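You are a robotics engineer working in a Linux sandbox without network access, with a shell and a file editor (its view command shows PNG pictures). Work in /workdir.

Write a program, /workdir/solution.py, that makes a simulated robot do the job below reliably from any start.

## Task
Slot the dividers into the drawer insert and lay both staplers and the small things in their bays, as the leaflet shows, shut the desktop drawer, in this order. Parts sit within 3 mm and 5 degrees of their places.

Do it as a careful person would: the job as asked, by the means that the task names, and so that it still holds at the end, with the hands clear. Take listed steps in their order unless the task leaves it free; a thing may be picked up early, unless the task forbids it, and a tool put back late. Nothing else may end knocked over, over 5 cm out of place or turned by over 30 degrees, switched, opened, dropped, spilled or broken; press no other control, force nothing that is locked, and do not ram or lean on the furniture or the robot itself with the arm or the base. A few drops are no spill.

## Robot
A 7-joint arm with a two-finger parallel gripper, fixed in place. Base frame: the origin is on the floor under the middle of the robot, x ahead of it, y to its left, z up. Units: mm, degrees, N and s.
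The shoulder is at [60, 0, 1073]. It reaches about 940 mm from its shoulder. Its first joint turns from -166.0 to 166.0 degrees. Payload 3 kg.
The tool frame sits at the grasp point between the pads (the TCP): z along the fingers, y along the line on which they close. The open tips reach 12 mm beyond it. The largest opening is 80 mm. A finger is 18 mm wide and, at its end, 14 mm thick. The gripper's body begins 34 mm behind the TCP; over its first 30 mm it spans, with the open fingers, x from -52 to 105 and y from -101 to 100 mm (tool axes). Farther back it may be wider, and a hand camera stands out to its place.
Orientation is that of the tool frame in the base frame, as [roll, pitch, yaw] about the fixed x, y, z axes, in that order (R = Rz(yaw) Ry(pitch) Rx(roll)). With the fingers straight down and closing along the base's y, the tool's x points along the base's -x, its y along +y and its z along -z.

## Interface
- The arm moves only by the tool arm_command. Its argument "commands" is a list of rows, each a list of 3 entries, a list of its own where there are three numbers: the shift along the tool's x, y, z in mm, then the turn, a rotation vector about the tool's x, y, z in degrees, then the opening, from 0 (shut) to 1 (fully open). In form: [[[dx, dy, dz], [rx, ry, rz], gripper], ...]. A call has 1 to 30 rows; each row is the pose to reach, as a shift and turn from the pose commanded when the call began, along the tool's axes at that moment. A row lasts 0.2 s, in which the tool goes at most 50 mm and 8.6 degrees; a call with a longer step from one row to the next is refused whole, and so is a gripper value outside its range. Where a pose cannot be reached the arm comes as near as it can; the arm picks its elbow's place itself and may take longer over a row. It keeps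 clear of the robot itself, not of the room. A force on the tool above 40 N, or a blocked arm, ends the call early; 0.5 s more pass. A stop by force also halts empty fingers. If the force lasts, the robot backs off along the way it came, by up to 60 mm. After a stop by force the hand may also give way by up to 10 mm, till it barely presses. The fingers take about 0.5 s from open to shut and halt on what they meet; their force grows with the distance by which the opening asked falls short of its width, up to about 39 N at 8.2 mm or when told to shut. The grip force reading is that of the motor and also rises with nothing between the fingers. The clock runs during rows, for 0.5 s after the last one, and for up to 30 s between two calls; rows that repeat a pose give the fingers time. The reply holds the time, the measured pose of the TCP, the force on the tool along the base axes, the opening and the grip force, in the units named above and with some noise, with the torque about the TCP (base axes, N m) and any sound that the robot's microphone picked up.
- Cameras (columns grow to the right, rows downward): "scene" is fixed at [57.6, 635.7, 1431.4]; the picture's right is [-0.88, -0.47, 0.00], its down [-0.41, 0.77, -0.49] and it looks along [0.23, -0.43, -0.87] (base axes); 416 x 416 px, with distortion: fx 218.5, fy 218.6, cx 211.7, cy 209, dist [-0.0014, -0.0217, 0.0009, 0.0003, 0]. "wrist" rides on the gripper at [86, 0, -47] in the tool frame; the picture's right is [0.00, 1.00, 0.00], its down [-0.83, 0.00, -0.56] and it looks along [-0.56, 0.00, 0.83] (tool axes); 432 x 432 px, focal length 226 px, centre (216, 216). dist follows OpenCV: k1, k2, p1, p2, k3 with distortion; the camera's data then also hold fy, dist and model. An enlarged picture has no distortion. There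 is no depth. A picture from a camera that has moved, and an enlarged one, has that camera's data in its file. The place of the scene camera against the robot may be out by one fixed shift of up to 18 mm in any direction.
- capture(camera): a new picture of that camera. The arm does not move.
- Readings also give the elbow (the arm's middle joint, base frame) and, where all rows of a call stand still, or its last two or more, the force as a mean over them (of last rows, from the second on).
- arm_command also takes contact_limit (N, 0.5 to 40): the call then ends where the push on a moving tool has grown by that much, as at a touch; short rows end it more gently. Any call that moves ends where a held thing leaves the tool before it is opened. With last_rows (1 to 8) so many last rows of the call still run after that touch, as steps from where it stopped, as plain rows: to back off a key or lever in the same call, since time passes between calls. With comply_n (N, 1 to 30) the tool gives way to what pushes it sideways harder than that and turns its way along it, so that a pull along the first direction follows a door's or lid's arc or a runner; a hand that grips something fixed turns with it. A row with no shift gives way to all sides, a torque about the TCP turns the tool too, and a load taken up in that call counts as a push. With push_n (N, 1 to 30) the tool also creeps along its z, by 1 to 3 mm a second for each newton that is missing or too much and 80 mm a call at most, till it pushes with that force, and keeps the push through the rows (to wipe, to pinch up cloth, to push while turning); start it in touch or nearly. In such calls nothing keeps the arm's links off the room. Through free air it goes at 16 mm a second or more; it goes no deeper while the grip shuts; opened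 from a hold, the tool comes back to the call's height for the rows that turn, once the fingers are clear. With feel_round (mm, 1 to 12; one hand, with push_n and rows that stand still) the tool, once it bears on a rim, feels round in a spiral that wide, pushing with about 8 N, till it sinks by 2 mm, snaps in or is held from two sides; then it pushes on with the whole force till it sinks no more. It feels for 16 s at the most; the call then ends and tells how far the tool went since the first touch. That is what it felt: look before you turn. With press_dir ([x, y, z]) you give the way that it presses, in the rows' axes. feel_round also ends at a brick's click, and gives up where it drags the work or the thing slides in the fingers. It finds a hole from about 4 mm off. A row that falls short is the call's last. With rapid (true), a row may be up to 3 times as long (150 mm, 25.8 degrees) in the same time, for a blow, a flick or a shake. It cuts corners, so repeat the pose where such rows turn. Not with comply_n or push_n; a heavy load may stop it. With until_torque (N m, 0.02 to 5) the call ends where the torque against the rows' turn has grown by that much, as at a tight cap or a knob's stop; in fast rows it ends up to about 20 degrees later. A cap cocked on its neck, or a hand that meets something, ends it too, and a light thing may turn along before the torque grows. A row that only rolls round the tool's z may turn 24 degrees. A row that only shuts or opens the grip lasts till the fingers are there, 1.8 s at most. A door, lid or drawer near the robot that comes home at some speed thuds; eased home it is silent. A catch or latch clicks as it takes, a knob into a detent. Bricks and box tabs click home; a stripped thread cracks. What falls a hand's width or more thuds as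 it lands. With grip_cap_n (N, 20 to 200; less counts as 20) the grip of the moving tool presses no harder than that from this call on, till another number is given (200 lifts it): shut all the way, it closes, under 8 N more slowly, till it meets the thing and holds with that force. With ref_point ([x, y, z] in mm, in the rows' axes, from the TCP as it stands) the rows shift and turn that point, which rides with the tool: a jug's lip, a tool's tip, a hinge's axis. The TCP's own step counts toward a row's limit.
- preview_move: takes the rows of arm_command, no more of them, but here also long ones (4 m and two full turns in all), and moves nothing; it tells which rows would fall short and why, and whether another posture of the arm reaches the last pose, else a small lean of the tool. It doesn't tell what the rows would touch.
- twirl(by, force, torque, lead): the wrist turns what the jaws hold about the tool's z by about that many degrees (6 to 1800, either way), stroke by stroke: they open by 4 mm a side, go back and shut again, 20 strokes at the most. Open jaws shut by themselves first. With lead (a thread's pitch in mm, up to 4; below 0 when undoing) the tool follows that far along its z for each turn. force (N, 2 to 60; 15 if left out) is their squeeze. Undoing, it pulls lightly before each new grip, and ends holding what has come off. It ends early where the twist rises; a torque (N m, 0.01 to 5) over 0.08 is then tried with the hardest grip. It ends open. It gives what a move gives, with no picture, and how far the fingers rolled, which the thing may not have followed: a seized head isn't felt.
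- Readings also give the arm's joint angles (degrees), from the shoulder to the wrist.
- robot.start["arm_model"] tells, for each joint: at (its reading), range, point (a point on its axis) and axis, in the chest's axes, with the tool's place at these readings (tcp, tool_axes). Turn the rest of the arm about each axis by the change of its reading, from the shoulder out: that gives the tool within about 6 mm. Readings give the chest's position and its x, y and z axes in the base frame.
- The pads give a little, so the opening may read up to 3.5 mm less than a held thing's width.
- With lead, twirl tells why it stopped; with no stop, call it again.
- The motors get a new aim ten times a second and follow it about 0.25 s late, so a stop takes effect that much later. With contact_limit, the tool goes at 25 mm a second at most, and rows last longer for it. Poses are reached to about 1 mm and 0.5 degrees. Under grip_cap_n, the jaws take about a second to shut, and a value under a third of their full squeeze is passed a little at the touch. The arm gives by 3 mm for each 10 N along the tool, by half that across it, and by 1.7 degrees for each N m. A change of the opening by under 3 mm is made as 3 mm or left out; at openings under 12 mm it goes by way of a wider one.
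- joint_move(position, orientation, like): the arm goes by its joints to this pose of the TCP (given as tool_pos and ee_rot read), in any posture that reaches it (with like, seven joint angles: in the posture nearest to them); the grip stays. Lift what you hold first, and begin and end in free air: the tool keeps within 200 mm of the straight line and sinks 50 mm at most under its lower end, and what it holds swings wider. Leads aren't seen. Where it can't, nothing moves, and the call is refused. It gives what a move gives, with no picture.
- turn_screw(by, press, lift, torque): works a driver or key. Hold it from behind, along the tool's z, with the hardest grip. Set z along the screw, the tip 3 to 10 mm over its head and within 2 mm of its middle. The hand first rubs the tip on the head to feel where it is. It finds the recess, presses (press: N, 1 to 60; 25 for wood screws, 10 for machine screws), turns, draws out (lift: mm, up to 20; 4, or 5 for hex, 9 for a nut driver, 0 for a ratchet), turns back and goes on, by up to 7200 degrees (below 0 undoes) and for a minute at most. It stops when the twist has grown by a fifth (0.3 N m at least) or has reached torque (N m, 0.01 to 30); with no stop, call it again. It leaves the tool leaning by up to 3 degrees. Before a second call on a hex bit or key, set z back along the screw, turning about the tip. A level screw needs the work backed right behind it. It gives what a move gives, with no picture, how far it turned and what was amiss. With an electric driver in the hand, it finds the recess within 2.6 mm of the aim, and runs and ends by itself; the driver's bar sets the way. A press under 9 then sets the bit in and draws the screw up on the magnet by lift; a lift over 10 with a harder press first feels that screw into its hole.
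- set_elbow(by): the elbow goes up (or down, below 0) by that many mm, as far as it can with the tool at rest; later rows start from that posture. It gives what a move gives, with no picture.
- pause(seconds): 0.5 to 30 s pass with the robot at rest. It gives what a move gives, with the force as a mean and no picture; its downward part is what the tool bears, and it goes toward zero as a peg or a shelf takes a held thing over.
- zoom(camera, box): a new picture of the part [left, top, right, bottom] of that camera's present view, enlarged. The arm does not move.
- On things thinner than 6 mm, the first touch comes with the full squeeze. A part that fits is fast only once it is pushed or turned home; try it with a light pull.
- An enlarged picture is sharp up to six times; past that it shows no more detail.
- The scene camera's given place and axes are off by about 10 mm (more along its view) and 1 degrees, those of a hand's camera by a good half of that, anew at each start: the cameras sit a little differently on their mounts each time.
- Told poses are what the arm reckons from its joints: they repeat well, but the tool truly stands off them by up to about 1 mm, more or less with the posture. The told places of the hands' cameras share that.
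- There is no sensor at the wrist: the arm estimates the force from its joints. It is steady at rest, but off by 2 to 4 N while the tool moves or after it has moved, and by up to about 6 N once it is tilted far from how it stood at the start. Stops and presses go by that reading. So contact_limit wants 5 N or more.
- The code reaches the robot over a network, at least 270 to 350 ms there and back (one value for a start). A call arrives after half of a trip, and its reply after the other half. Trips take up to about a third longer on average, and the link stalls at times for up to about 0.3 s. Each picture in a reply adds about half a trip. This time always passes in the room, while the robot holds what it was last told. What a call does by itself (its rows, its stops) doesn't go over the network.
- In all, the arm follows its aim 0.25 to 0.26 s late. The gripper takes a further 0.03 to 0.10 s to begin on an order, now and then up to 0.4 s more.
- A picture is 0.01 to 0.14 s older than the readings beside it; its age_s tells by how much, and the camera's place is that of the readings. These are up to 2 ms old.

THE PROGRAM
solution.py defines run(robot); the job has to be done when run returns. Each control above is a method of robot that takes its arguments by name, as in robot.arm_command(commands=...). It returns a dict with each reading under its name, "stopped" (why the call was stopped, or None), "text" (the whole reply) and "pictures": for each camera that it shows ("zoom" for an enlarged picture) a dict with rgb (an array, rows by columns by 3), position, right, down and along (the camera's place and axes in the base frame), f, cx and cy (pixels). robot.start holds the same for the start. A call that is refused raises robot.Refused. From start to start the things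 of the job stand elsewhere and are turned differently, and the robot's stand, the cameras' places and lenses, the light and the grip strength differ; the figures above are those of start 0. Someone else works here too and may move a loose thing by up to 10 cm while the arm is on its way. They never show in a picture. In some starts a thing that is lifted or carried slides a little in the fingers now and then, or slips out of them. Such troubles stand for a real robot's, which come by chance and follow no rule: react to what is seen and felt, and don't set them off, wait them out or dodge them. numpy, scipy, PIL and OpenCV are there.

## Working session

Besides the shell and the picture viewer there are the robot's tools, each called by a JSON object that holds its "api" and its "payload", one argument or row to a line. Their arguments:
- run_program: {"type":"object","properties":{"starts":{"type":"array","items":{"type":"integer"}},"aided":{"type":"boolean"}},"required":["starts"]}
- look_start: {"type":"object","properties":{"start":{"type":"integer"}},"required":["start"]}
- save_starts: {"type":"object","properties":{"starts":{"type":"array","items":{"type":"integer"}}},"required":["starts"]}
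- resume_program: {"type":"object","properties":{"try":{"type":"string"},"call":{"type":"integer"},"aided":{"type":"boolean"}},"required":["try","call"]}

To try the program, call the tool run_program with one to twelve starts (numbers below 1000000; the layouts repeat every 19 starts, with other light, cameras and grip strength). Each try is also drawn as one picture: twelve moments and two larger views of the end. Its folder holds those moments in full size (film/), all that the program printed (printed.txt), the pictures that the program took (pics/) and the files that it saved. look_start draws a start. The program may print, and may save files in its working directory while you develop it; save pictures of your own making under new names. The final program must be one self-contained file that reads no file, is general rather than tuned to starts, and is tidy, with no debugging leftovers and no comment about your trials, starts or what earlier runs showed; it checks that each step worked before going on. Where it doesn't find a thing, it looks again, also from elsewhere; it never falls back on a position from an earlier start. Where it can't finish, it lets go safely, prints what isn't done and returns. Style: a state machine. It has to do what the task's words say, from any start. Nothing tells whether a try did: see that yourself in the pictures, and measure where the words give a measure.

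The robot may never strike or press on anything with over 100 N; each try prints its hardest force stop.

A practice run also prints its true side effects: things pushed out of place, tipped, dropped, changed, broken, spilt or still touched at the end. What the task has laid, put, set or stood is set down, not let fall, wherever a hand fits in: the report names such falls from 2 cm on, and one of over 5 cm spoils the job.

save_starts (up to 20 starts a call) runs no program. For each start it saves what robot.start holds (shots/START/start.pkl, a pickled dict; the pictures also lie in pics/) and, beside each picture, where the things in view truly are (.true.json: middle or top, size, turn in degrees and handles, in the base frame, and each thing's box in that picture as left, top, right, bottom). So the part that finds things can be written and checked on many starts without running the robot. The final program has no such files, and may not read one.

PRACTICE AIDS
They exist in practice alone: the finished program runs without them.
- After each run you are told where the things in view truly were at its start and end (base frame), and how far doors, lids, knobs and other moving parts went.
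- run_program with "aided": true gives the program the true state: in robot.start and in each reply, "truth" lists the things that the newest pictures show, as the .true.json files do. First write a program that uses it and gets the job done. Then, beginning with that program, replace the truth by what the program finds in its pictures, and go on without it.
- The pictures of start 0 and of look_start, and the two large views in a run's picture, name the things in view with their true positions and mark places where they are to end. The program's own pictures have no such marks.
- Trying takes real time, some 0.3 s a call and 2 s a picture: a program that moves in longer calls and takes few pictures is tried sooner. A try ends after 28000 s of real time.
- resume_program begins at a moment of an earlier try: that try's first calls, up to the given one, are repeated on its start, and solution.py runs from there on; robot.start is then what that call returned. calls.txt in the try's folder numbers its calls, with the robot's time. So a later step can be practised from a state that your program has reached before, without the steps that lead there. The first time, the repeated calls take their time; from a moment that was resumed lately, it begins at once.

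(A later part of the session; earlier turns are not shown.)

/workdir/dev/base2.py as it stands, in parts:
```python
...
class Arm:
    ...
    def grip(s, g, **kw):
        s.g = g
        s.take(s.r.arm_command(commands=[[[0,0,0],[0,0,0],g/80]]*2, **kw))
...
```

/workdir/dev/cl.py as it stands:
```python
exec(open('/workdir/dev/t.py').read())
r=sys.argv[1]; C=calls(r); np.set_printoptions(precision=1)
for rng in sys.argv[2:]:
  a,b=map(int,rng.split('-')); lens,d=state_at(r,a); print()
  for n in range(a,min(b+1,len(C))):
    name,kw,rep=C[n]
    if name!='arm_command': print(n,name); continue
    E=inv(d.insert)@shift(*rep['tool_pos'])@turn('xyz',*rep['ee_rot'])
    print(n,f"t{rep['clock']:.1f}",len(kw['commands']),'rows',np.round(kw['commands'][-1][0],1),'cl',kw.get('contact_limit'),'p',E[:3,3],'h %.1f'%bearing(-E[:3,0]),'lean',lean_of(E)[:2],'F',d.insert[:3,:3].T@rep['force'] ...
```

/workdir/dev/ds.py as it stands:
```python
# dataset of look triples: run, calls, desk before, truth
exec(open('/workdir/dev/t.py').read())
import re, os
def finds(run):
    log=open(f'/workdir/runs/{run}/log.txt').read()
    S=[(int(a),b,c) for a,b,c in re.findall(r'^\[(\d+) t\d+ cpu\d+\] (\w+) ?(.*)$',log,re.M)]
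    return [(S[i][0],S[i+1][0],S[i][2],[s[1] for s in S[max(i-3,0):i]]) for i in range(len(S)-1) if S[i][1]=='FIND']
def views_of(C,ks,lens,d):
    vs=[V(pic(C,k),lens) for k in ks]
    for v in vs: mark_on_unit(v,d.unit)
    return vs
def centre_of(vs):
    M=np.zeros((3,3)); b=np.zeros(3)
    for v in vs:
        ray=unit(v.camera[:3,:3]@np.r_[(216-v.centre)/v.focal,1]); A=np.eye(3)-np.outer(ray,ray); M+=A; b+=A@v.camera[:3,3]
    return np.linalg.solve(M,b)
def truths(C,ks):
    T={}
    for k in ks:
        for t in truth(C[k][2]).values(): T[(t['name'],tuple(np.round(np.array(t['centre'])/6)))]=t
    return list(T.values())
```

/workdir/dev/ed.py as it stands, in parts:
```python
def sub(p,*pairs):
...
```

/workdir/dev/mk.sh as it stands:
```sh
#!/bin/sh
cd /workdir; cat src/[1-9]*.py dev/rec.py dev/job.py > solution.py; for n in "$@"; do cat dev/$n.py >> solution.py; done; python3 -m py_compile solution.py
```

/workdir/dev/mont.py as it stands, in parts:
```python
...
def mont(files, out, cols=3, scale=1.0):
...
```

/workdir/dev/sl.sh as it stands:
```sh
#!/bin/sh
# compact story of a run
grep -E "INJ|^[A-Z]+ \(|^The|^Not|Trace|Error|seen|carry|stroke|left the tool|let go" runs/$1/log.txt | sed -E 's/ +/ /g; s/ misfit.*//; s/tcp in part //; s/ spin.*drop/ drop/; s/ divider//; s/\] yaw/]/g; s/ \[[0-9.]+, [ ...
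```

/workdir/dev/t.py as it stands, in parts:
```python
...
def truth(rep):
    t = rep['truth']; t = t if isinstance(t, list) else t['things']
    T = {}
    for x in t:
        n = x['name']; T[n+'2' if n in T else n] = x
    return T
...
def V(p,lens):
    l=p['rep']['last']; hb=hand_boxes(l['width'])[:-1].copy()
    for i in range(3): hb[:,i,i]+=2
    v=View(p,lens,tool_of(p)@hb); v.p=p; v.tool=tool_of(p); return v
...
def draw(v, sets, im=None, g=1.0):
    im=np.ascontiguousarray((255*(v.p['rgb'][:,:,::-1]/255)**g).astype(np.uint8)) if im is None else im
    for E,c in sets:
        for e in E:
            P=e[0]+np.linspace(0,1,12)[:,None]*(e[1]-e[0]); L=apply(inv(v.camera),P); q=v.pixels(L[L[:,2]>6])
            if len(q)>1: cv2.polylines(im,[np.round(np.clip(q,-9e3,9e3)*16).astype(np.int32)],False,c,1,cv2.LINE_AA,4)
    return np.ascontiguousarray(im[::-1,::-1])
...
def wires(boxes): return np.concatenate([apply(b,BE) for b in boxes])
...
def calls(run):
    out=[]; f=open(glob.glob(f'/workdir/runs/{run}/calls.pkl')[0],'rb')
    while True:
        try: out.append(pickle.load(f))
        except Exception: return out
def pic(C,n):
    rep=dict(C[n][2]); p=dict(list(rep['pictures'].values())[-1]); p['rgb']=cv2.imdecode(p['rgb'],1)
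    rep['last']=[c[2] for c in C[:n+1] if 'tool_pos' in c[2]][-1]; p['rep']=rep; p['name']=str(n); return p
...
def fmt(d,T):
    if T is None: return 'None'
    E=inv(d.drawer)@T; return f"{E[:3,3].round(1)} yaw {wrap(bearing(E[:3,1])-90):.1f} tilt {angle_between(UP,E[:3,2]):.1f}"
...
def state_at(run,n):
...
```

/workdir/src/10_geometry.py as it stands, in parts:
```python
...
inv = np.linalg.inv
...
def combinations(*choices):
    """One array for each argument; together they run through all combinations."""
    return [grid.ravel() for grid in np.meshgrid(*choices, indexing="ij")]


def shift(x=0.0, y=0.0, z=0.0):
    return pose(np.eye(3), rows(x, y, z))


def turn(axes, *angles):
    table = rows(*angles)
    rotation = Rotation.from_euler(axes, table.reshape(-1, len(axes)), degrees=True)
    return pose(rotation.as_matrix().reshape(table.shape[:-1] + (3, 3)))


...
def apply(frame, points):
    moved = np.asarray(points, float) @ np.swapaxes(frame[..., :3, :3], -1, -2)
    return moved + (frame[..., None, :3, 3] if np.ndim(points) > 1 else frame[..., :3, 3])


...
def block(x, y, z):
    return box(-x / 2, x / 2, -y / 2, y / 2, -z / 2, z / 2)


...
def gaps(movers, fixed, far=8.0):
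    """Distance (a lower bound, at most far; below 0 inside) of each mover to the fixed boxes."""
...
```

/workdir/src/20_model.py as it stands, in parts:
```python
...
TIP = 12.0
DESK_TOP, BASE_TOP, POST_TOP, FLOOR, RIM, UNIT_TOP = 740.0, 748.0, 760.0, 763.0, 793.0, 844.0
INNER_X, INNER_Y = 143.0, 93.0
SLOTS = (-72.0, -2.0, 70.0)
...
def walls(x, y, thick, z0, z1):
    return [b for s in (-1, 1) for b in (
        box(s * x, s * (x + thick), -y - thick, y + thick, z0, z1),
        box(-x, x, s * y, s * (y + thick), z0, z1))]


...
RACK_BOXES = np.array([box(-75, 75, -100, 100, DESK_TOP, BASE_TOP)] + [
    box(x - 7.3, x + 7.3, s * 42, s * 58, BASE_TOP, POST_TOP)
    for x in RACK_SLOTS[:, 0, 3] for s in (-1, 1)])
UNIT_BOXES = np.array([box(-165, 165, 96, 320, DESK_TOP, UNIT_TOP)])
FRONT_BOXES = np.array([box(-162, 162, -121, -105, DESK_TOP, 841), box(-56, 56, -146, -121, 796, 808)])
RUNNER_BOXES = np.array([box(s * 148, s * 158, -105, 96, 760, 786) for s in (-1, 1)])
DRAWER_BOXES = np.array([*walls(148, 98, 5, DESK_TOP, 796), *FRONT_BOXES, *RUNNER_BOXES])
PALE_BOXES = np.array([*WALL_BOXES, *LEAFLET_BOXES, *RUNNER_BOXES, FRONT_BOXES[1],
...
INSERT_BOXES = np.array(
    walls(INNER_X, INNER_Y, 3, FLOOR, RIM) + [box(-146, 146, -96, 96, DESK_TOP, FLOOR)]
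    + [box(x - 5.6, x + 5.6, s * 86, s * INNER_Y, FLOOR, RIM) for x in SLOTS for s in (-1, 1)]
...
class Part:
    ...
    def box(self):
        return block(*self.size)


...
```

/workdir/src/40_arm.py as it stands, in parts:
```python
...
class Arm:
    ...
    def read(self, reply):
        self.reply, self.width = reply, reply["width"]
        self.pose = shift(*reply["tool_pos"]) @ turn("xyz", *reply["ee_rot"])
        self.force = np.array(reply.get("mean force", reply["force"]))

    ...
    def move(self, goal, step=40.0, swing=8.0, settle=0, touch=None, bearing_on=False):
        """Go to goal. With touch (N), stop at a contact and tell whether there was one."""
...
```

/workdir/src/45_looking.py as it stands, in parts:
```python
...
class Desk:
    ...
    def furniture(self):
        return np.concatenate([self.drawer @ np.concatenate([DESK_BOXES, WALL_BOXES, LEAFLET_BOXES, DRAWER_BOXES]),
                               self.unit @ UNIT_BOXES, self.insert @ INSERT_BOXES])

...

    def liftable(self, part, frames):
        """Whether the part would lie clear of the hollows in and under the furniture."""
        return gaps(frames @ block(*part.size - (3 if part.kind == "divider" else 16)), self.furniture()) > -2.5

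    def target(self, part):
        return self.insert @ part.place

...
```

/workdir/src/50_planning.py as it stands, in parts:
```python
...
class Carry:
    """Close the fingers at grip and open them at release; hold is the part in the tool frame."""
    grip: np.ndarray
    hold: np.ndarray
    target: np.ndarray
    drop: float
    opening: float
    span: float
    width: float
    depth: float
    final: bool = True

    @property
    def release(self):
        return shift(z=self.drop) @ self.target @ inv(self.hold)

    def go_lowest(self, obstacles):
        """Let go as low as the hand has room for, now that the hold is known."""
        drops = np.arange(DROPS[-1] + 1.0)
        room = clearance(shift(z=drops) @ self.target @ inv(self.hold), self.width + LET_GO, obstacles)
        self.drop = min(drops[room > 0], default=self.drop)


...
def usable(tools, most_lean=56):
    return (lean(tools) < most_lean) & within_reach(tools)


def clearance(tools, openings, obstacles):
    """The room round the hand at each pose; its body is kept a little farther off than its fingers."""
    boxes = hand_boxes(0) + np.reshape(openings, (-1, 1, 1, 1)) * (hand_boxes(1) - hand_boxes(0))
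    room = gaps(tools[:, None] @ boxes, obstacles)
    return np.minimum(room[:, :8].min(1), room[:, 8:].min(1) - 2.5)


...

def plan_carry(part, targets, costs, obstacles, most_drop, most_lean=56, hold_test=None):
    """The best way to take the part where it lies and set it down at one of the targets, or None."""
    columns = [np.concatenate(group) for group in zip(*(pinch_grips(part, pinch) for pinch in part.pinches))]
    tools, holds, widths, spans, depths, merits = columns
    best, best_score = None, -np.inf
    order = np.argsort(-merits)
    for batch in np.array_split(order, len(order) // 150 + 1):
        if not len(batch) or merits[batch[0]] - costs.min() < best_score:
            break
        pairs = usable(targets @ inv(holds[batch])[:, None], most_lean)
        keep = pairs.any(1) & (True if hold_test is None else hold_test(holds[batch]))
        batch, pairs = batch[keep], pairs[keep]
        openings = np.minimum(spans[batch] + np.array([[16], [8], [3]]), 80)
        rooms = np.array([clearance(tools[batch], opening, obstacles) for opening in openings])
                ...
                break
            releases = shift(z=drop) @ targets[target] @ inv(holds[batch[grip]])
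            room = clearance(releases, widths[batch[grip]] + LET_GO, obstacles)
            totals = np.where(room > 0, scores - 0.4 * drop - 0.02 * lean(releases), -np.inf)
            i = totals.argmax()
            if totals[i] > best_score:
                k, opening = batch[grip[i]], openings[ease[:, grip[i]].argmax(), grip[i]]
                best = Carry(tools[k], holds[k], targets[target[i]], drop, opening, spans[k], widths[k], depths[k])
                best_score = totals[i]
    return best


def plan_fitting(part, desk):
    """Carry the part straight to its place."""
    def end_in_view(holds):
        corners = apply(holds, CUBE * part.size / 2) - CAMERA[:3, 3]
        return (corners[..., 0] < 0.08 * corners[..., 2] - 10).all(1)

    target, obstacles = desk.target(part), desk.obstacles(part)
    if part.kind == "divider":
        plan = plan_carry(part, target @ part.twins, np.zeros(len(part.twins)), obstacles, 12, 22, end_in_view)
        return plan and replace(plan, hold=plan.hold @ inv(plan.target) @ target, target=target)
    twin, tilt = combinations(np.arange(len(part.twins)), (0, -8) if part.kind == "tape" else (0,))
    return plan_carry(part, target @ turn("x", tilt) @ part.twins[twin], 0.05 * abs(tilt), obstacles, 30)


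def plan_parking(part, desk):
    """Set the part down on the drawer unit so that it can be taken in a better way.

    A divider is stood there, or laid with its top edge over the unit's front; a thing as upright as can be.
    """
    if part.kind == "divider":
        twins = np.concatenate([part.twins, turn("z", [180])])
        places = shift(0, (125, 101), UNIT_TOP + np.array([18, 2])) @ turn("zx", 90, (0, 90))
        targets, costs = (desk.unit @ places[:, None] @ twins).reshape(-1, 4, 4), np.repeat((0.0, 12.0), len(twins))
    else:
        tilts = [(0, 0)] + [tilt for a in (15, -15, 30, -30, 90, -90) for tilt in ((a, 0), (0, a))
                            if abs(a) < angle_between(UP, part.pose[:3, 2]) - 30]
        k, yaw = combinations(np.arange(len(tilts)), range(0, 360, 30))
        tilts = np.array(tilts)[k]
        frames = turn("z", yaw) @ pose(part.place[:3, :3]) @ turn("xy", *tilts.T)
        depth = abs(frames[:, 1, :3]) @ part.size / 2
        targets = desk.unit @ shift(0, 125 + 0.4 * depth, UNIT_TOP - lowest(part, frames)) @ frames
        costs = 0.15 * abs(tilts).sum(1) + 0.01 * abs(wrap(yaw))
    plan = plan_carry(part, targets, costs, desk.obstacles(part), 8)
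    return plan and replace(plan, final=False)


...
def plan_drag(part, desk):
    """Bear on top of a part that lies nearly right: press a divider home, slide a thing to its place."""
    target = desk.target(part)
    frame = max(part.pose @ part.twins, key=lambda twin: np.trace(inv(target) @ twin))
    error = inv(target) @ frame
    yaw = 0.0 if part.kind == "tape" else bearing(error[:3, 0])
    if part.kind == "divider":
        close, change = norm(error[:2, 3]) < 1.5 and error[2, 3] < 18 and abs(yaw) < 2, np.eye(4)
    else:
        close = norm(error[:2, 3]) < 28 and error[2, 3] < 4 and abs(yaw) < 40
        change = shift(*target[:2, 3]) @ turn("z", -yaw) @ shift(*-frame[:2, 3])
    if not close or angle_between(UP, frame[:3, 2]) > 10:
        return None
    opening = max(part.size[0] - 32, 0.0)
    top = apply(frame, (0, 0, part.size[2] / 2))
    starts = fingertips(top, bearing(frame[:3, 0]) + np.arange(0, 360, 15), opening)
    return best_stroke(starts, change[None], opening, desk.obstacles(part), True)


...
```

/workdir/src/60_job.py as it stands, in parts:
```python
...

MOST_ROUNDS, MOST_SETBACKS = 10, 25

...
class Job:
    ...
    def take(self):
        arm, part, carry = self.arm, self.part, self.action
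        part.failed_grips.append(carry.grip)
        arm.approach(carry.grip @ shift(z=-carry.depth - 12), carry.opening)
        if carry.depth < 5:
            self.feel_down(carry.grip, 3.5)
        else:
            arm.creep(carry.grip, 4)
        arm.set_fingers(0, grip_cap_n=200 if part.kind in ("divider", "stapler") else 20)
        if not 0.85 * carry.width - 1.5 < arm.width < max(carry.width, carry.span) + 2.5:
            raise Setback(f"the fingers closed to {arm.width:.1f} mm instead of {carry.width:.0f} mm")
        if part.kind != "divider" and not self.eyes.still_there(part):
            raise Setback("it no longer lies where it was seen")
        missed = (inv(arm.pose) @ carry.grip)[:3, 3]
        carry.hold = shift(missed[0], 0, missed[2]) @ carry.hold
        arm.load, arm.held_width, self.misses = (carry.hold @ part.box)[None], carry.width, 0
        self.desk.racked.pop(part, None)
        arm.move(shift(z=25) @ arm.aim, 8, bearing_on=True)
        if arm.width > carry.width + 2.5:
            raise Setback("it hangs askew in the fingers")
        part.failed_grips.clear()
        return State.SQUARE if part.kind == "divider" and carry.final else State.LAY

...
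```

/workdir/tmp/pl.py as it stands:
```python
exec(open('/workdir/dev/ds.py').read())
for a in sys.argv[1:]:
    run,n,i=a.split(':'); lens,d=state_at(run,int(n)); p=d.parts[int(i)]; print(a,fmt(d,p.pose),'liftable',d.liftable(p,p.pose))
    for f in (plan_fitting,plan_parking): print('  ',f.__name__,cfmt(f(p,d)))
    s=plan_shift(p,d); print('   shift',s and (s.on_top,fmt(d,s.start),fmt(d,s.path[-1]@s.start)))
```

```bash
cd /workdir && dev/sl.sh 027_start55 | tail -26 | cut -c1-110; echo; dev/sl.sh 027_start71 | sed -n 9,42p | cut -c1-110; grep -n "PLAN notched" runs/027_start65/log.txt | tail -3; cat dev/sv.py; ls runs/027_start65/film | tail -3
```

```text
 seen [-176.6 -9.3 742. ] 10.9 tilt 90.0 | TRUE [-174.1 -9.6 742. ] -169.1 tilt 90
 stroke True [-194.7 60.6 760.8] -169.1 tilt 155.9 -> [-189.2 -18.6 760.8] -176.1 tilt 155.9 8
 seen [-168.9 -88.2 742. ] 12.4 tilt 90.0 | TRUE [-168. -88.1 742. ] -168.1 tilt 90
 stroke True [-156.3 -163.5 758.5] 42.4 tilt 158.0 -> [-175.3 -182.2 758.5] 35.4 tilt 158.0 2
 seen [-166.9 -106.6 742. ] -0.7 tilt 90.0 | TRUE [-165.2 -106.5 742. ] 178.9 tilt 90
 stroke True [-173.4 -32.5 759. ] 179.3 tilt 142.0 -> [-183.4 -32.4 759. ] 179.3 tilt 142.0 1
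 seen [-168.7 -104.4 742. ] 5.1 tilt 90.0 | TRUE [-167.3 -104.4 742. ] -175.1 tilt 90
 stroke True [-162.2 -178.1 756. ] 95.1 tilt 180.0 -> [-182.5 -178.7 756. ] 88.1 tilt 180.0 1
 seen [-174. -105.4 742. ] -3.2 tilt 90.0 | TRUE [-172.3 -105.1 742. ] 175.9 tilt 90
 stroke True [-178.1 -179.3 756. ] 86.8 tilt 180.0 -> [-198.3 -176.9 756. ] 79.8 tilt 180.0 1
 seen [-178.8 -105.2 742. ] -10.7 tilt 90.0 | TRUE [-177.9 -105.1 742. ] 168.9 tilt 90
 stroke True [-192.5 -177.9 756. ] 79.3 tilt 180.0 -> [-202.4 -176.1 756. ] 79.3 tilt 180.0 1
 seen [-180.2 -107.2 742. ] -15.0 tilt 90.0 | TRUE [-178.6 -107.2 742. ] 163.9 tilt 90
 stroke True [-199.4 -178.7 756. ] 75.0 tilt 180.0 -> [-213.2 -191.5 756. ] 75.0 tilt 180.0 2
 seen [-185.7 -121.1 742. ] -17.4 tilt 90.0 | TRUE [-184.3 -121.3 742. ] 161.9 tilt 90
 stroke True [-191.1 -123.4 762.6] 162.6 tilt 150.6 -> [-200.6 -120.4 762.6] 162.6 tilt 150.6 1
 seen [-192.9 -119.1 742. ] -19.9 tilt 90.0 | TRUE [-191.4 -118.5 742. ] 159.9 tilt 90
The notched does not get into its place.
 stroke True [-191.1 -123.4 762.6] 162.6 tilt 150.6 -> [-200.6 -120.4 762.6] 162.6 tilt 150.6 1
 seen [-192.7 -119.3 742. ] -19.8 tilt 90.0 | TRUE [-191.4 -118.5 742. ] 159.9 tilt 90
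The notched does not get into its place.
 stroke True [-191.1 -123.4 762.6] 162.6 tilt 150.6 -> [-200.6 -120.4 762.6] 162.6 tilt 150.6 1
 seen [-192.8 -119.3 742. ] -19.8 tilt 90.0 | TRUE [-191.4 -118.5 742. ] 159.9 tilt 90
The notched does not get into its place.
 stroke True [-191.1 -123.4 762.6] 162.6 tilt 150.6 -> [-200.6 -120.4 762.6] 162.6 tilt 150.6 1
Not done: the notched is not in its place; the short divider is not in its place; the red stapler is not in it

 seen [-72.6 4.4 781. ] -0.0 tilt 0.0 | TRUE [-71.1 2.1 781. ] 0.0 tilt 180
 stroke True [-72.6 4.4 811. ] 120.0 tilt 180.0 -> [-82.6 4.4 811. ] 120.0 tilt 180.0 1
 seen [-73.6 2.1 781. ] -0.0 tilt 0.0 | TRUE [-72.5 2.1 781. ] 0.0 tilt 180
 seen [-259.4 -90. 766.3] -8.6 tilt 0.0 | TRUE [-257.8 -89.9 766. ] -9.0 tilt 0
 carry final True [ -0. -60. 10.] depth 20.0 open 20.0 w 4.0 lean 0 -> 0 drop 0
 INJECTED drop at [-174. -31.9 902.6] 44.5 tilt 179.9
SQUARE (second plain): it left the fingers
 seen [-180.3 3.1 747.9] 3.8 tilt 73.8 | TRUE [-179.3 2.8 747. ] 4.0 tilt 72
 stroke True [-188.7 72.2 768.5] -86.2 tilt 150.6 -> [-198.7 71.5 768.5] -86.2 tilt 150.6 1
 seen [-179.4 4.8 747.4] 12.6 tilt 74.3 | TRUE [-177.9 4.2 747. ] 13.0 tilt 73
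 stroke True [-200.5 73.9 768.1] -107.4 tilt 150.6 -> [-249.3 63. 768.1] -107.4 tilt 150.6 5
 seen [-201.5 11. 750. ] 34.9 tilt 89.2 | TRUE [-200.5 11.3 750. ] 81.0 tilt 89
 stroke True [-202.5 13.7 767.7] 64.9 tilt 165.9 -> [-210.7 8. 767.7] 64.9 tilt 165.9 1
 seen [-206.9 6.5 750. ] 40.6 tilt 90.0 | TRUE [-206.2 7. 750. ] 81.0 tilt 89
 stroke True [-209.3 8.1 767.7] 100.6 tilt 165.9 -> [-224.5 -4.9 767.7] 100.6 tilt 165.9 2
 seen [-221.4 -2.6 750. ] 46.8 tilt 90.0 | TRUE [-220.3 -2.9 750. ] 19.0 tilt 90
 stroke True [-221.4 -2.6 764. ] 166.8 tilt 180.0 -> [-228.3 -9.9 764. ] 166.8 tilt 180.0 1
 seen [-226.5 -4.6 750. ] 54.8 tilt 90.0 | TRUE [-225.3 -5. 750. ] 18.0 tilt 90
 stroke True [-228.2 -3.4 766.3] -125.2 tilt 170.0 -> [-239.7 -19.7 766.3] -125.2 tilt 170.0 2
 seen [-235. -13.3 750. ] 74.6 tilt 90.0 | TRUE [-233.7 -13.5 750. ] 12.0 tilt 90
 stroke True [-235. -13.3 764. ] 164.6 tilt 180.0 -> [-247.8 0.6 764. ] 164.6 tilt 180.0 2
 seen [-248.4 0.4 750. ] 76.3 tilt 90.0 | TRUE [-246.5 0.7 750. ] 38.0 tilt 90
 carry final False [-11. 15. -0.] depth 3.0 open 52.0 w 36.0 lean 5 -> 5 drop 0
TAKE (second plain): something was in the way
 seen [-248.4 0.5 750. ] 76.3 tilt 90.0 | TRUE [-246.5 0.7 750. ] 39.0 tilt 90
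 carry final False [-11. -13. -0.] depth 3.0 open 44.0 w 36.0 lean 5 -> 5 drop 0
TAKE (second plain): something was in the way
 seen [-248.2 0.5 750. ] 76.3 tilt 90.0 | TRUE [-246.5 0.7 750. ] 39.0 tilt 90
The second plain does not get into its place.
 carry final False [-11. -13. -0.] depth 3.0 open 44.0 w 36.0 lean 5 -> 5 drop 0
 seen [-230.1 -129.2 765.9] -7.7 tilt 0.2 | TRUE [-228.8 -128.7 766. ] -8.0 tilt 0
 carry final True [ -0. -60. 10.] depth 20.0 open 20.0 w 4.0 lean 0 -> 0 drop 0
 >> 399 stopped in row 6: the held thing left the tool; the commanded pose is now the measured one
SQUARE (notched): it left the fingers
255:[319 t692 cpu69] PLAN notched divider
265:[325 t713 cpu80] PLAN notched divider
275:[331 t734 cpu92] PLAN notched divider
# show the last three zooms before each given FIND result: RUN:n ...
exec(open('/workdir/dev/t.py').read())
ims=[]
for a in sys.argv[1:]:
    r,n=a.split(':'); n=int(n); C=calls(r); lens,d=state_at(r,n)
    for k in [k for k in range(n+1) if C[k][0]=='zoom'][-3:]:
        v=V(pic(C,k),lens); B=d.part_boxes(p for p in d.parts if not p.placed and p not in d.racked)
        im=draw(v,[(wires(B),(0,0,255))] if len(B) else []); cv2.putText(im,f'{r[-2:]}:{k}',(3,12),0,0.45,(0,255,255),1); ims.append(im)
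mont(ims,'/workdir/tmp/m.png',3,0.9)
09_540s.png
10_705s.png
11_750s.png
```

```bash
cd /workdir && grep -E "PLAN (second|notched)" runs/027_start71/log.txt | cut -c1-12 | tr '\n' ' '; grep -E "PLAN (notched)" runs/027_start55/log.txt | cut -c1-12 | tr '\n' ' '; python3 dev/cl.py 027_start71 394-400 | cut -c1-150;  dev/sl.sh 027_start71 | sed -n 1,9p | cut -c1-110
```

```text
[140 t268 cp [167 t321 cp [193 t388 cp [224 t455 cp [247 t503 cp [271 t550 cp [294 t598 cp [320 t651 cp [344 t703 cp [365 t750 cp [386 t798 cp [392 t809 cp [473 t982 cp [529 t1098 c [191 t385 cp [216 t436 cp [236 t488 cp [260 t542 cp [278 t585 cp [297 t626 cp [314 t664 cp [331 t701 cp [348 t738 cp [366 t777 cp [385 t818 cp [391 t828 cp [397 t838 cp 
394 t815.3 5 rows [-0.1 -0.1 47.1] cl None p [-236.9 -190.9  835.2] h 82.4 lean [-0.1  0.1] F [-0.4  0.5  2.8] w 20.1 
395 t817.3 6 rows [-0.1 -0.  27. ] cl 8.0 p [-236.9 -190.9  808.2] h 82.4 lean [-0.1  0.1] F [1.  1.4 0.8] w 20.1 
396 t819.9 9 rows [ 0. -0. 32.] cl 8.0 p [-236.6 -190.5  776.1] h 82.4 lean [-0.1  0.1] F [-0.8  0.8  1. ] w 20.1 
397 t821.3 2 rows [0. 0. 0.] cl None p [-236.6 -190.5  776.1] h 82.4 lean [-0.1  0.1] F [-0.8  0.7  0.9] w 4.1 
398 t823.3 6 rows [  0.1   0.  -25. ] cl None p [-236.6 -190.4  800.7] h 82.4 lean [-0.1  0.1] F [-1.1 -0.  -0.7] w 4.1 
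399 t825.3 6 rows [  0.3   0.  -97.3] cl None p [-236.7 -191.2  898.4] h 82.4 lean [-0.1  0.1] F [ 0.6  0.7 -1.1] w 0.0 stopped in row 6: the held thi
400 t827.5 7 rows [  0.   0. -30.] cl None p [-236.2 -191.3  927.7] h 82.4 lean [-0.1  0.1] F [-0.3  1.1  0. ] w 0.0 
 seen [-331. -79.2 766.3] -8.5 tilt 0.0 | TRUE [-329.9 -78.6 766. ] -9.0 tilt 0
 carry final True [ 0. 11.2 10.3] depth 20.0 open 20.0 w 4.0 lean 15 -> 15 drop 0
 INJECTED drop at [-161.6 19.4 905.3] -138.9 tilt 168.9
SQUARE (first plain): it left the fingers
 seen [-221.6 20. 761. ] -8.4 tilt 134.7 | TRUE [-220.3 21.2 761. ] 168.0 tilt 135
 carry final True [ 0. -12.5 17. ] depth 13.0 open 35.9 w 4.0 lean 5 -> 5 drop 2
SLOT (first plain): the divider did not go down its slots
 let go at [-71.2 0.3 780.8]
 seen [-72.6 4.4 781. ] -0.0 tilt 0.0 | TRUE [-71.1 2.1 781. ] 0.0 tilt 180
```

```bash
cd /workdir && python3 dev/sv.py 027_start65:319 027_start55:191 027_start71:344
```

```text
(no output)
```

View /workdir/tmp/m.png

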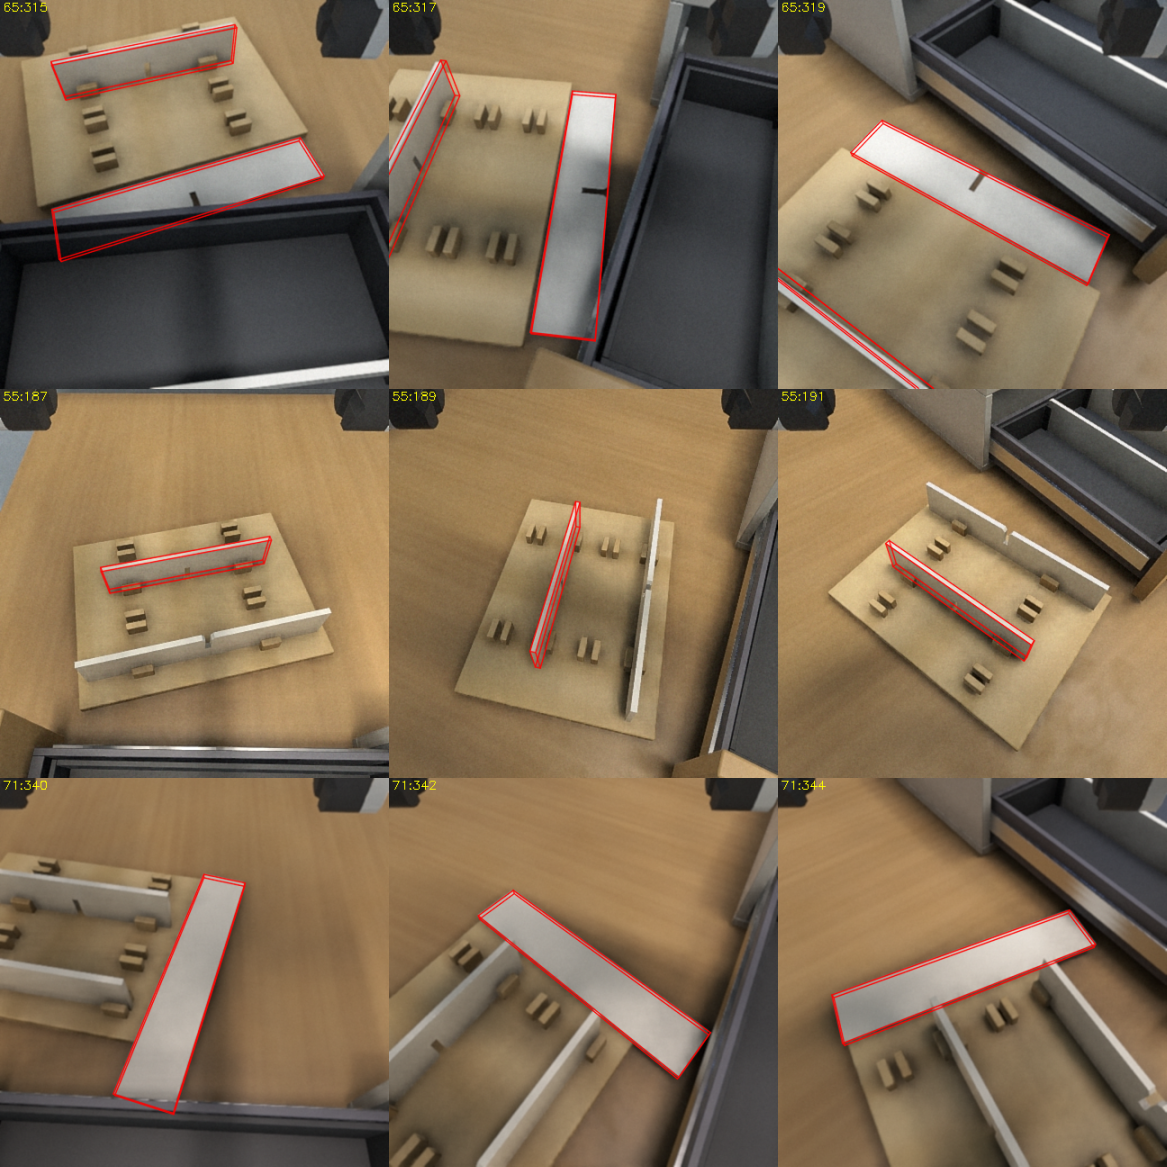

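```bash
cd /workdir && python3 dev/cl.py 027_start71 345-350 | cut -c1-170; python3 dev/cl.py 027_start71 367-371 | cut -c1-170; cat > tmp/q.py <<'E'
exec(open('/workdir/dev/ds.py').read())
lens,d=state_at('027_start71',344); C=calls('027_start71')
print('rack',fmt(d,d.rack))
for p in d.parts[:4]: print(p.name,fmt(d,p.pose))
T=truth(C[344][2])
for k,t in T.items():
    if 'divider' in k: print(k,apply(inv(d.drawer),t['centre']).round(1),t.get('size'))
ims=[]
for k in (340,342,344):
    v=V(pic(C,k),lens); ims.append(draw(v,[(wires(d.rack@RACK_BOXES),(0,0,255))]))
mont(ims,'/workdir/tmp/m.png',3,1)
E
python3 tmp/q.py; sed -n 60,135p src/10_geometry.py
```

```text
345 t711.7 17 rows [-30.3  15.1  33.5] cl None p [-262.8    2.2  883.6] h 166.4 lean [-1.  -4.9] F [0.3 0.7 1.3] w 52.0 
346 t713.5 5 rows [-4.2  0.  48.3] cl None p [-263.     1.8  835.9] h 166.3 lean [-1.1 -4.9] F [1.5 0.6 2. ] w 52.0 
347 t716.8 12 rows [-5.2  0.  59.6] cl 8.0 p [-262.7    2.4  776.4] h 166.3 lean [-1.1 -4.9] F [ 0.8 -0.1  1.7] w 52.0 
348 t718.7 12 rows [ 0.   0.  18.5] cl 6 p [-262.7    2.   772.7] h 166.3 lean [-1.2 -4.9] F [0.4 1.1 2.3] w 52.0 stopped in row 6: the force on the tool chang
349 t720.9 7 rows [  0.  -0. -30.] cl None p [-265.4    2.2  802.6] h 166.3 lean [-1.1 -4.9] F [-1.1 -0.8  0.2] w 52.0 
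350 t722.7 5 rows [  7.3  -0.  -83.3] cl None p [-264.7    2.   886. ] h 166.3 lean [-1.1 -4.9] F [-0.1  0.5 -0.5] w 52.0 

367 t761.3 5 rows [-4.2  0.1 48.4] cl None p [-235.8   -4.4  835.3] h 166.4 lean [-1.1 -5.1] F [-0.7 -0.4  1.8] w 43.9 
368 t764.5 12 rows [-5.2  0.  59.5] cl 8.0 p [-235.8   -4.5  776.1] h 166.4 lean [-1.1 -5.1] F [-1.   0.4  2.7] w 43.9 
369 t766.4 12 rows [-0.   0.  18.5] cl 6 p [-235.5   -4.5  772.9] h 166.4 lean [-1.2 -5.1] F [-0.4 -1.1  2.3] w 43.9 stopped in row 5: the force on the tool chang
370 t768.8 8 rows [  0.   0. -30.] cl None p [-238.5   -4.   802.6] h 166.4 lean [-1.1 -5.1] F [0.8 0.6 0.4] w 43.9 
371 t770.6 5 rows [  7.3  -0.  -83.1] cl None p [-238.1   -4.2  886.1] h 166.3 lean [-1.1 -5.1] F [ 0.3 -0.7 -0.3] w 43.9 
rack [-279.5  -92.1    0. ] yaw -7.9 tilt 0.0
first plain divider [-73.6   2.3 781. ] yaw -0.0 tilt 0.0
second plain divider [-248.4    0.4  750. ] yaw 76.3 tilt 90.0
notched divider [-230.  -129.   766.2] yaw -7.8 tilt 0.1
short divider [-297.1  -88.2  766.5] yaw -7.9 tilt 0.1
plain divider [-71.8   2.8 781. ] [4.0, 185.0, 36.0]
plain divider2 [-246.5    0.7  750. ] [4.0, 185.0, 36.0]
notched divider [-228.8 -128.7  766. ] [4.0, 185.0, 36.0]
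short divider [-295.9  -88.5  766. ] [4.0, 142.0, 36.0]
divider rack [-277.6  -87.   750. ] [150.0, 200.0, 20.0]
    return moved + (frame[..., None, :3, 3] if np.ndim(points) > 1 else frame[..., :3, 3])


def unit(vectors):
    return vectors / np.maximum(norm(vectors, axis=-1, keepdims=True), 1e-9)


def wrap(angle):
    return (angle + 180.0) % 360.0 - 180.0


def bearing(vector):
    return np.degrees(np.arctan2(vector[..., 1], vector[..., 0]))


def angle_between(a, b):
    return np.degrees(np.arccos(np.clip((unit(a) * unit(b)).sum(-1), -1.0, 1.0)))


def down(heading, pitch=0.0, roll=0.0):
    """Fingers down, camera looking towards heading; pitch swings the fingers that way."""
    return turn("ZXY", heading, roll, 180.0 - pitch)


def box(x0, x1, y0, y1, z0, z1):
    low, high = np.array([x0, y0, z0], float), np.array([x1, y1, z1], float)
    return pose(np.diag(abs(high - low) / 2), (low + high) / 2)


def block(x, y, z):
    return box(-x / 2, x / 2, -y / 2, y / 2, -z / 2, z / 2)


def bottoms(boxes):
    return boxes[..., 2, 3] - abs(boxes[..., 2, :3]).sum(-1)


def tops(boxes):
    return 2 * boxes[..., 2, 3] - bottoms(boxes)


def gaps(movers, fixed, far=8.0):
    """Distance (a lower bound, at most far; below 0 inside) of each mover to the fixed boxes."""
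    flat = movers.reshape(-1, 4, 4)
    out, low, radius = np.full(len(flat), far), bottoms(flat), norm(flat[:, :3, :3], axis=(1, 2))
    centres = flat[:, :3, 3].copy()
    for other in fixed:
        sides, half = unit(other[:3, :3].T), norm(other[:3, :3], axis=0)
        near = np.flatnonzero(low - tops(other) < out)
        outside = abs((centres[near] - other[:3, 3]) @ sides.T) - half
        keep = outside.max(1) - radius[near] < out[near]
        near = near[keep]
        rough = (outside[keep] - abs(sides @ flat[near, :3, :3]).sum(-1)).max(1)
        near, rough = near[rough < out[near]], rough[rough < out[near]]
        spans, apart = flat[near, :3, :3], centres[near] - other[:3, 3]
        own = unit(spans.transpose(0, 2, 1))
        crossed = np.cross(own[:, :, None], sides).reshape(-1, 9, 3) + 1e-6 * sides[0]
        axes = np.concatenate([own, unit(crossed)], axis=1)
        fine = (abs(axes @ apart[:, :, None])[..., 0] - abs(axes @ spans).sum(-1)
                - abs(axes @ other[:3, :3]).sum(-1)).max(1)
        out[near] = np.minimum(out[near], np.maximum(rough, fine))
    return out.reshape(movers.shape[:-2])


def hidden(eye, points, boxes, slack=1.5):
    """Which points lie behind one of the boxes as seen from eye."""
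    if not len(boxes):
        return np.zeros(len(points), bool)
    into = inv(boxes)
    start = apply(into, eye)[:, None]
    run = apply(into, points + slack * unit(eye - points)) - start + 1e-9
    first, second = (-1 - start) / run, (1 - start) / run
    enter, leave = np.minimum(first, second).max(-1), np.maximum(first, second).min(-1)
    return ((enter < leave) & (enter < 1) & (enter > 0)).any(0)
```

```bash
cd /workdir && cat dev/ed.py && cp -r src tmp/src_027 && cat > tmp/e.py <<'E'
exec(open('dev/ed.py').read())
sub('20',("DESK_TOP, BASE_TOP, POST_TOP, FLOOR, RIM, UNIT_TOP = 740.0, 748.0, 760.0, 763.0, 793.0, 844.0",
"DESK_TOP, BASE_TOP, POST_TOP, FLOOR, RIM, UNIT_TOP = 740.0, 748.0, 760.0, 763.0, 793.0, 844.0\nUNDERSIDE = 747.0"),
("box(-162, 162, -121, -105, DESK_TOP, 841)","box(-162, 162, -121, -105, UNDERSIDE, 841)"),
("*walls(148, 98, 5, DESK_TOP, 796), *FRONT_BOXES, *RUNNER_BOXES])","""*walls(148, 98, 5, UNDERSIDE, 796), *FRONT_BOXES, *RUNNER_BOXES])
UNDER_DRAWER = np.array([box(-x, x, y, 96, 600, 758) for x, y in ((158, -105), (162, -121), (56, -146))])"""),
("[box(-146, 146, -96, 96, DESK_TOP, FLOOR)]","[box(-146, 146, -96, 96, UNDERSIDE, FLOOR)]"))
sub('45',('''    def liftable(self, part, frames):
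        """Whether the part would lie clear of the hollows in and under the furniture."""
        return gaps(frames @ block(*part.size - (3 if part.kind == "divider" else 16)), self.furniture()) > -2.5
''','''    def liftable(self, part, frames, margin=0.0):
        """Whether the part would lie clear of the hollows in the unit and under the drawer."""
        hollows = np.concatenate([self.unit @ UNIT_BOXES, self.drawer @ UNDER_DRAWER])
        return gaps(frames @ block(*part.size - (3 if part.kind == "divider" else 16)), hollows) > margin
'''))
sub('50',('''    """Close the fingers at grip and open them at release; hold is the part in the tool frame."""''',
'''    """Close the fingers at grip, lift at clear and open them at release; hold is the part in the tool frame."""'''),
("    final: bool = True\n","    final: bool = True\n    clear: np.ndarray = None\n"),
('''def plan_carry(part, targets, costs, obstacles, most_drop, most_lean=56, hold_test=None):''',
'''def drawn_clear(part, desk, grip):
    """The nearest tool pose, level with grip, from which the held part can be lifted, or None."""
    if desk.liftable(part, part.pose, -1):
        return grip
    distance, heading, angle = combinations(range(0, 71, 10), range(0, 360, 30), range(-40, 41, 8))
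    changes = (shift(*grip[:2, 3]) @ turn("z", heading) @ shift(distance)
               @ turn("z", angle - heading) @ shift(*-grip[:2, 3]))
    body, obstacles = shift(z=2) @ part.pose @ block(*np.maximum(part.size - 4, 2)), desk.obstacles(part)
    good = (desk.liftable(part, changes @ part.pose, 4) & usable(changes @ grip)
            & (gaps(changes @ body, obstacles) > min(gaps(body, obstacles), 0) - 1)
            & (clearance(shift(z=1) @ changes @ grip, min(part.size), obstacles) > 0))
    return (changes @ grip)[np.where(good, distance + abs(angle), np.inf).argmin()] if good.any() else None


def plan_carry(part, desk, targets, costs, most_drop, most_lean=56, hold_test=None):'''),
('''    best, best_score = None, -np.inf
    order''','''    best, best_score, obstacles = None, -np.inf, desk.obstacles(part)
    order'''),
('''                best_score = totals[i]
    return best
''','''                best_score = totals[i]
    clear = best and drawn_clear(part, desk, best.grip)
    return None if clear is None else replace(best, clear=clear)
'''),
("    target, obstacles = desk.target(part), desk.obstacles(part)\n    if part.kind == \"divider\":\n        plan = plan_carry(part, target @ part.twins, np.zeros(len(part.twins)), obstacles, 12",
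 "    target = desk.target(part)\n    if part.kind == \"divider\":\n        plan = plan_carry(part, desk, target @ part.twins, np.zeros(len(part.twins)), 12"),
('plan_carry(part, target @ turn("x", tilt) @ part.twins[twin], 0.05 * abs(tilt), obstacles, 30)','plan_carry(part, desk, target @ turn("x", tilt) @ part.twins[twin], 0.05 * abs(tilt), 30)'),
("plan_carry(part, targets, costs, desk.obstacles(part), 8)","plan_carry(part, desk, targets, costs, 8)"))
sub('60',("MOST_ROUNDS, MOST_SETBACKS = 10, 25","MOST_ROUNDS, MOST_SETBACKS = 18, 35"),
('''        self.desk.racked.pop(part, None)
''','''        self.desk.racked.pop(part, None)
        if carry.clear is not carry.grip:
            arm.move(shift(z=0.5) @ carry.clear @ inv(carry.grip) @ arm.aim, 4, 3, touch=10)
'''))
E
python3 tmp/e.py && dev/mk.sh && python3 tmp/pl.py 027_start65:319:2 027_start55:216:2 027_start55:236:2 027_start55:260:2 027_start55:278:2 027_start55:314:2 027_start71:167:1 027_start71:193:1 027_start71:224:1 | cut -c1-200
```

```text
def sub(p,*pairs):
    import glob; p=glob.glob('/workdir/src/'+p+'*')[0] if '/' not in p else p
    s=open(p).read()
    for a,b in pairs:
        if isinstance(a,tuple):
            assert s.count(a[0])==1,(p,a,s.count(a[0])); i=s.index(a[0]); j=s.index(a[1],i+1) if a[1] else len(s); s=s[:i]+b+s[j:]
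        else:
            assert s.count(a)==1,(p,a,s.count(a)); s=s.replace(a,b)
    open(p,'w').write(s)
027_start65:319:2 [-189.6    4.7  742. ] yaw 13.3 tilt 90.0 liftable False
   plan_fitting None
   plan_parking None
   shift None
027_start55:216:2 [-179.7    4.1  747. ] yaw 4.3 tilt 96.8 liftable False
   plan_fitting None
   plan_parking None
   shift (True, '[-190.6   75.6  767.6] yaw 64.3 tilt 150.6', '[-199.3   58.9  767.6] yaw 64.3 tilt 150.6')
027_start55:236:2 [-176.6   -9.3  742. ] yaw 10.9 tilt 90.0 liftable False
   plan_fitting None
   plan_parking None
   shift None
027_start55:260:2 [-168.9  -88.2  742. ] yaw 12.4 tilt 90.0 liftable False
   plan_fitting None
   plan_parking None
   shift (True, '[-155.8 -165.7  762.6] yaw 102.4 tilt 150.6', '[-319.2 -195.6  762.6] yaw 32.4 tilt 150.6')
027_start55:278:2 [-166.9 -106.6  742. ] yaw -0.7 tilt 90.0 liftable False
   plan_fitting None
   plan_parking tcp [-11. -78.  -0.] depth 3.0 open 52.0 w 36.0 lean 0->0 spin -64->-138 drop 0
   shift (True, '[-167.8 -180.6  756. ] yaw 89.3 tilt 180.0', '[-329.9 -187.3  756. ] yaw 26.3 tilt 180.0')
027_start55:314:2 [-174.  -105.4  742. ] yaw -3.2 tilt 90.0 liftable False
   plan_fitting None
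   plan_parking tcp [-11. -78.  -0.] depth 3.0 open 52.0 w 36.0 lean 0->0 spin -67->-138 drop 0
   shift (True, '[-178.1 -179.3  756. ] yaw 86.8 tilt 180.0', '[-188.1 -178.7  756. ] yaw 86.8 tilt 180.0')
027_start71:167:1 [-180.3    3.1  747.9] yaw 3.8 tilt 73.8 liftable False
   plan_fitting None
   plan_parking None
   shift (True, '[-188.7   72.2  768.5] yaw -86.2 tilt 150.6', '[-198.7   71.5  768.5] yaw -86.2 tilt 150.6')
027_start71:193:1 [-179.4    4.8  747.4] yaw 12.6 tilt 74.3 liftable False
   plan_fitting None
   plan_parking None
   shift (True, '[-181.4    4.4  762.9] yaw -167.4 tilt 170.0', '[-198.2   33.4  762.9] yaw -167.4 tilt 170.0')
027_start71:224:1 [-201.5   11.   750. ] yaw 34.9 tilt 89.2 liftable False
   plan_fitting None
   plan_parking None
   shift (True, '[-202.5   13.7  767.7] yaw 64.9 tilt 165.9', '[-210.7    8.   767.7] yaw 64.9 tilt 165.9')
```

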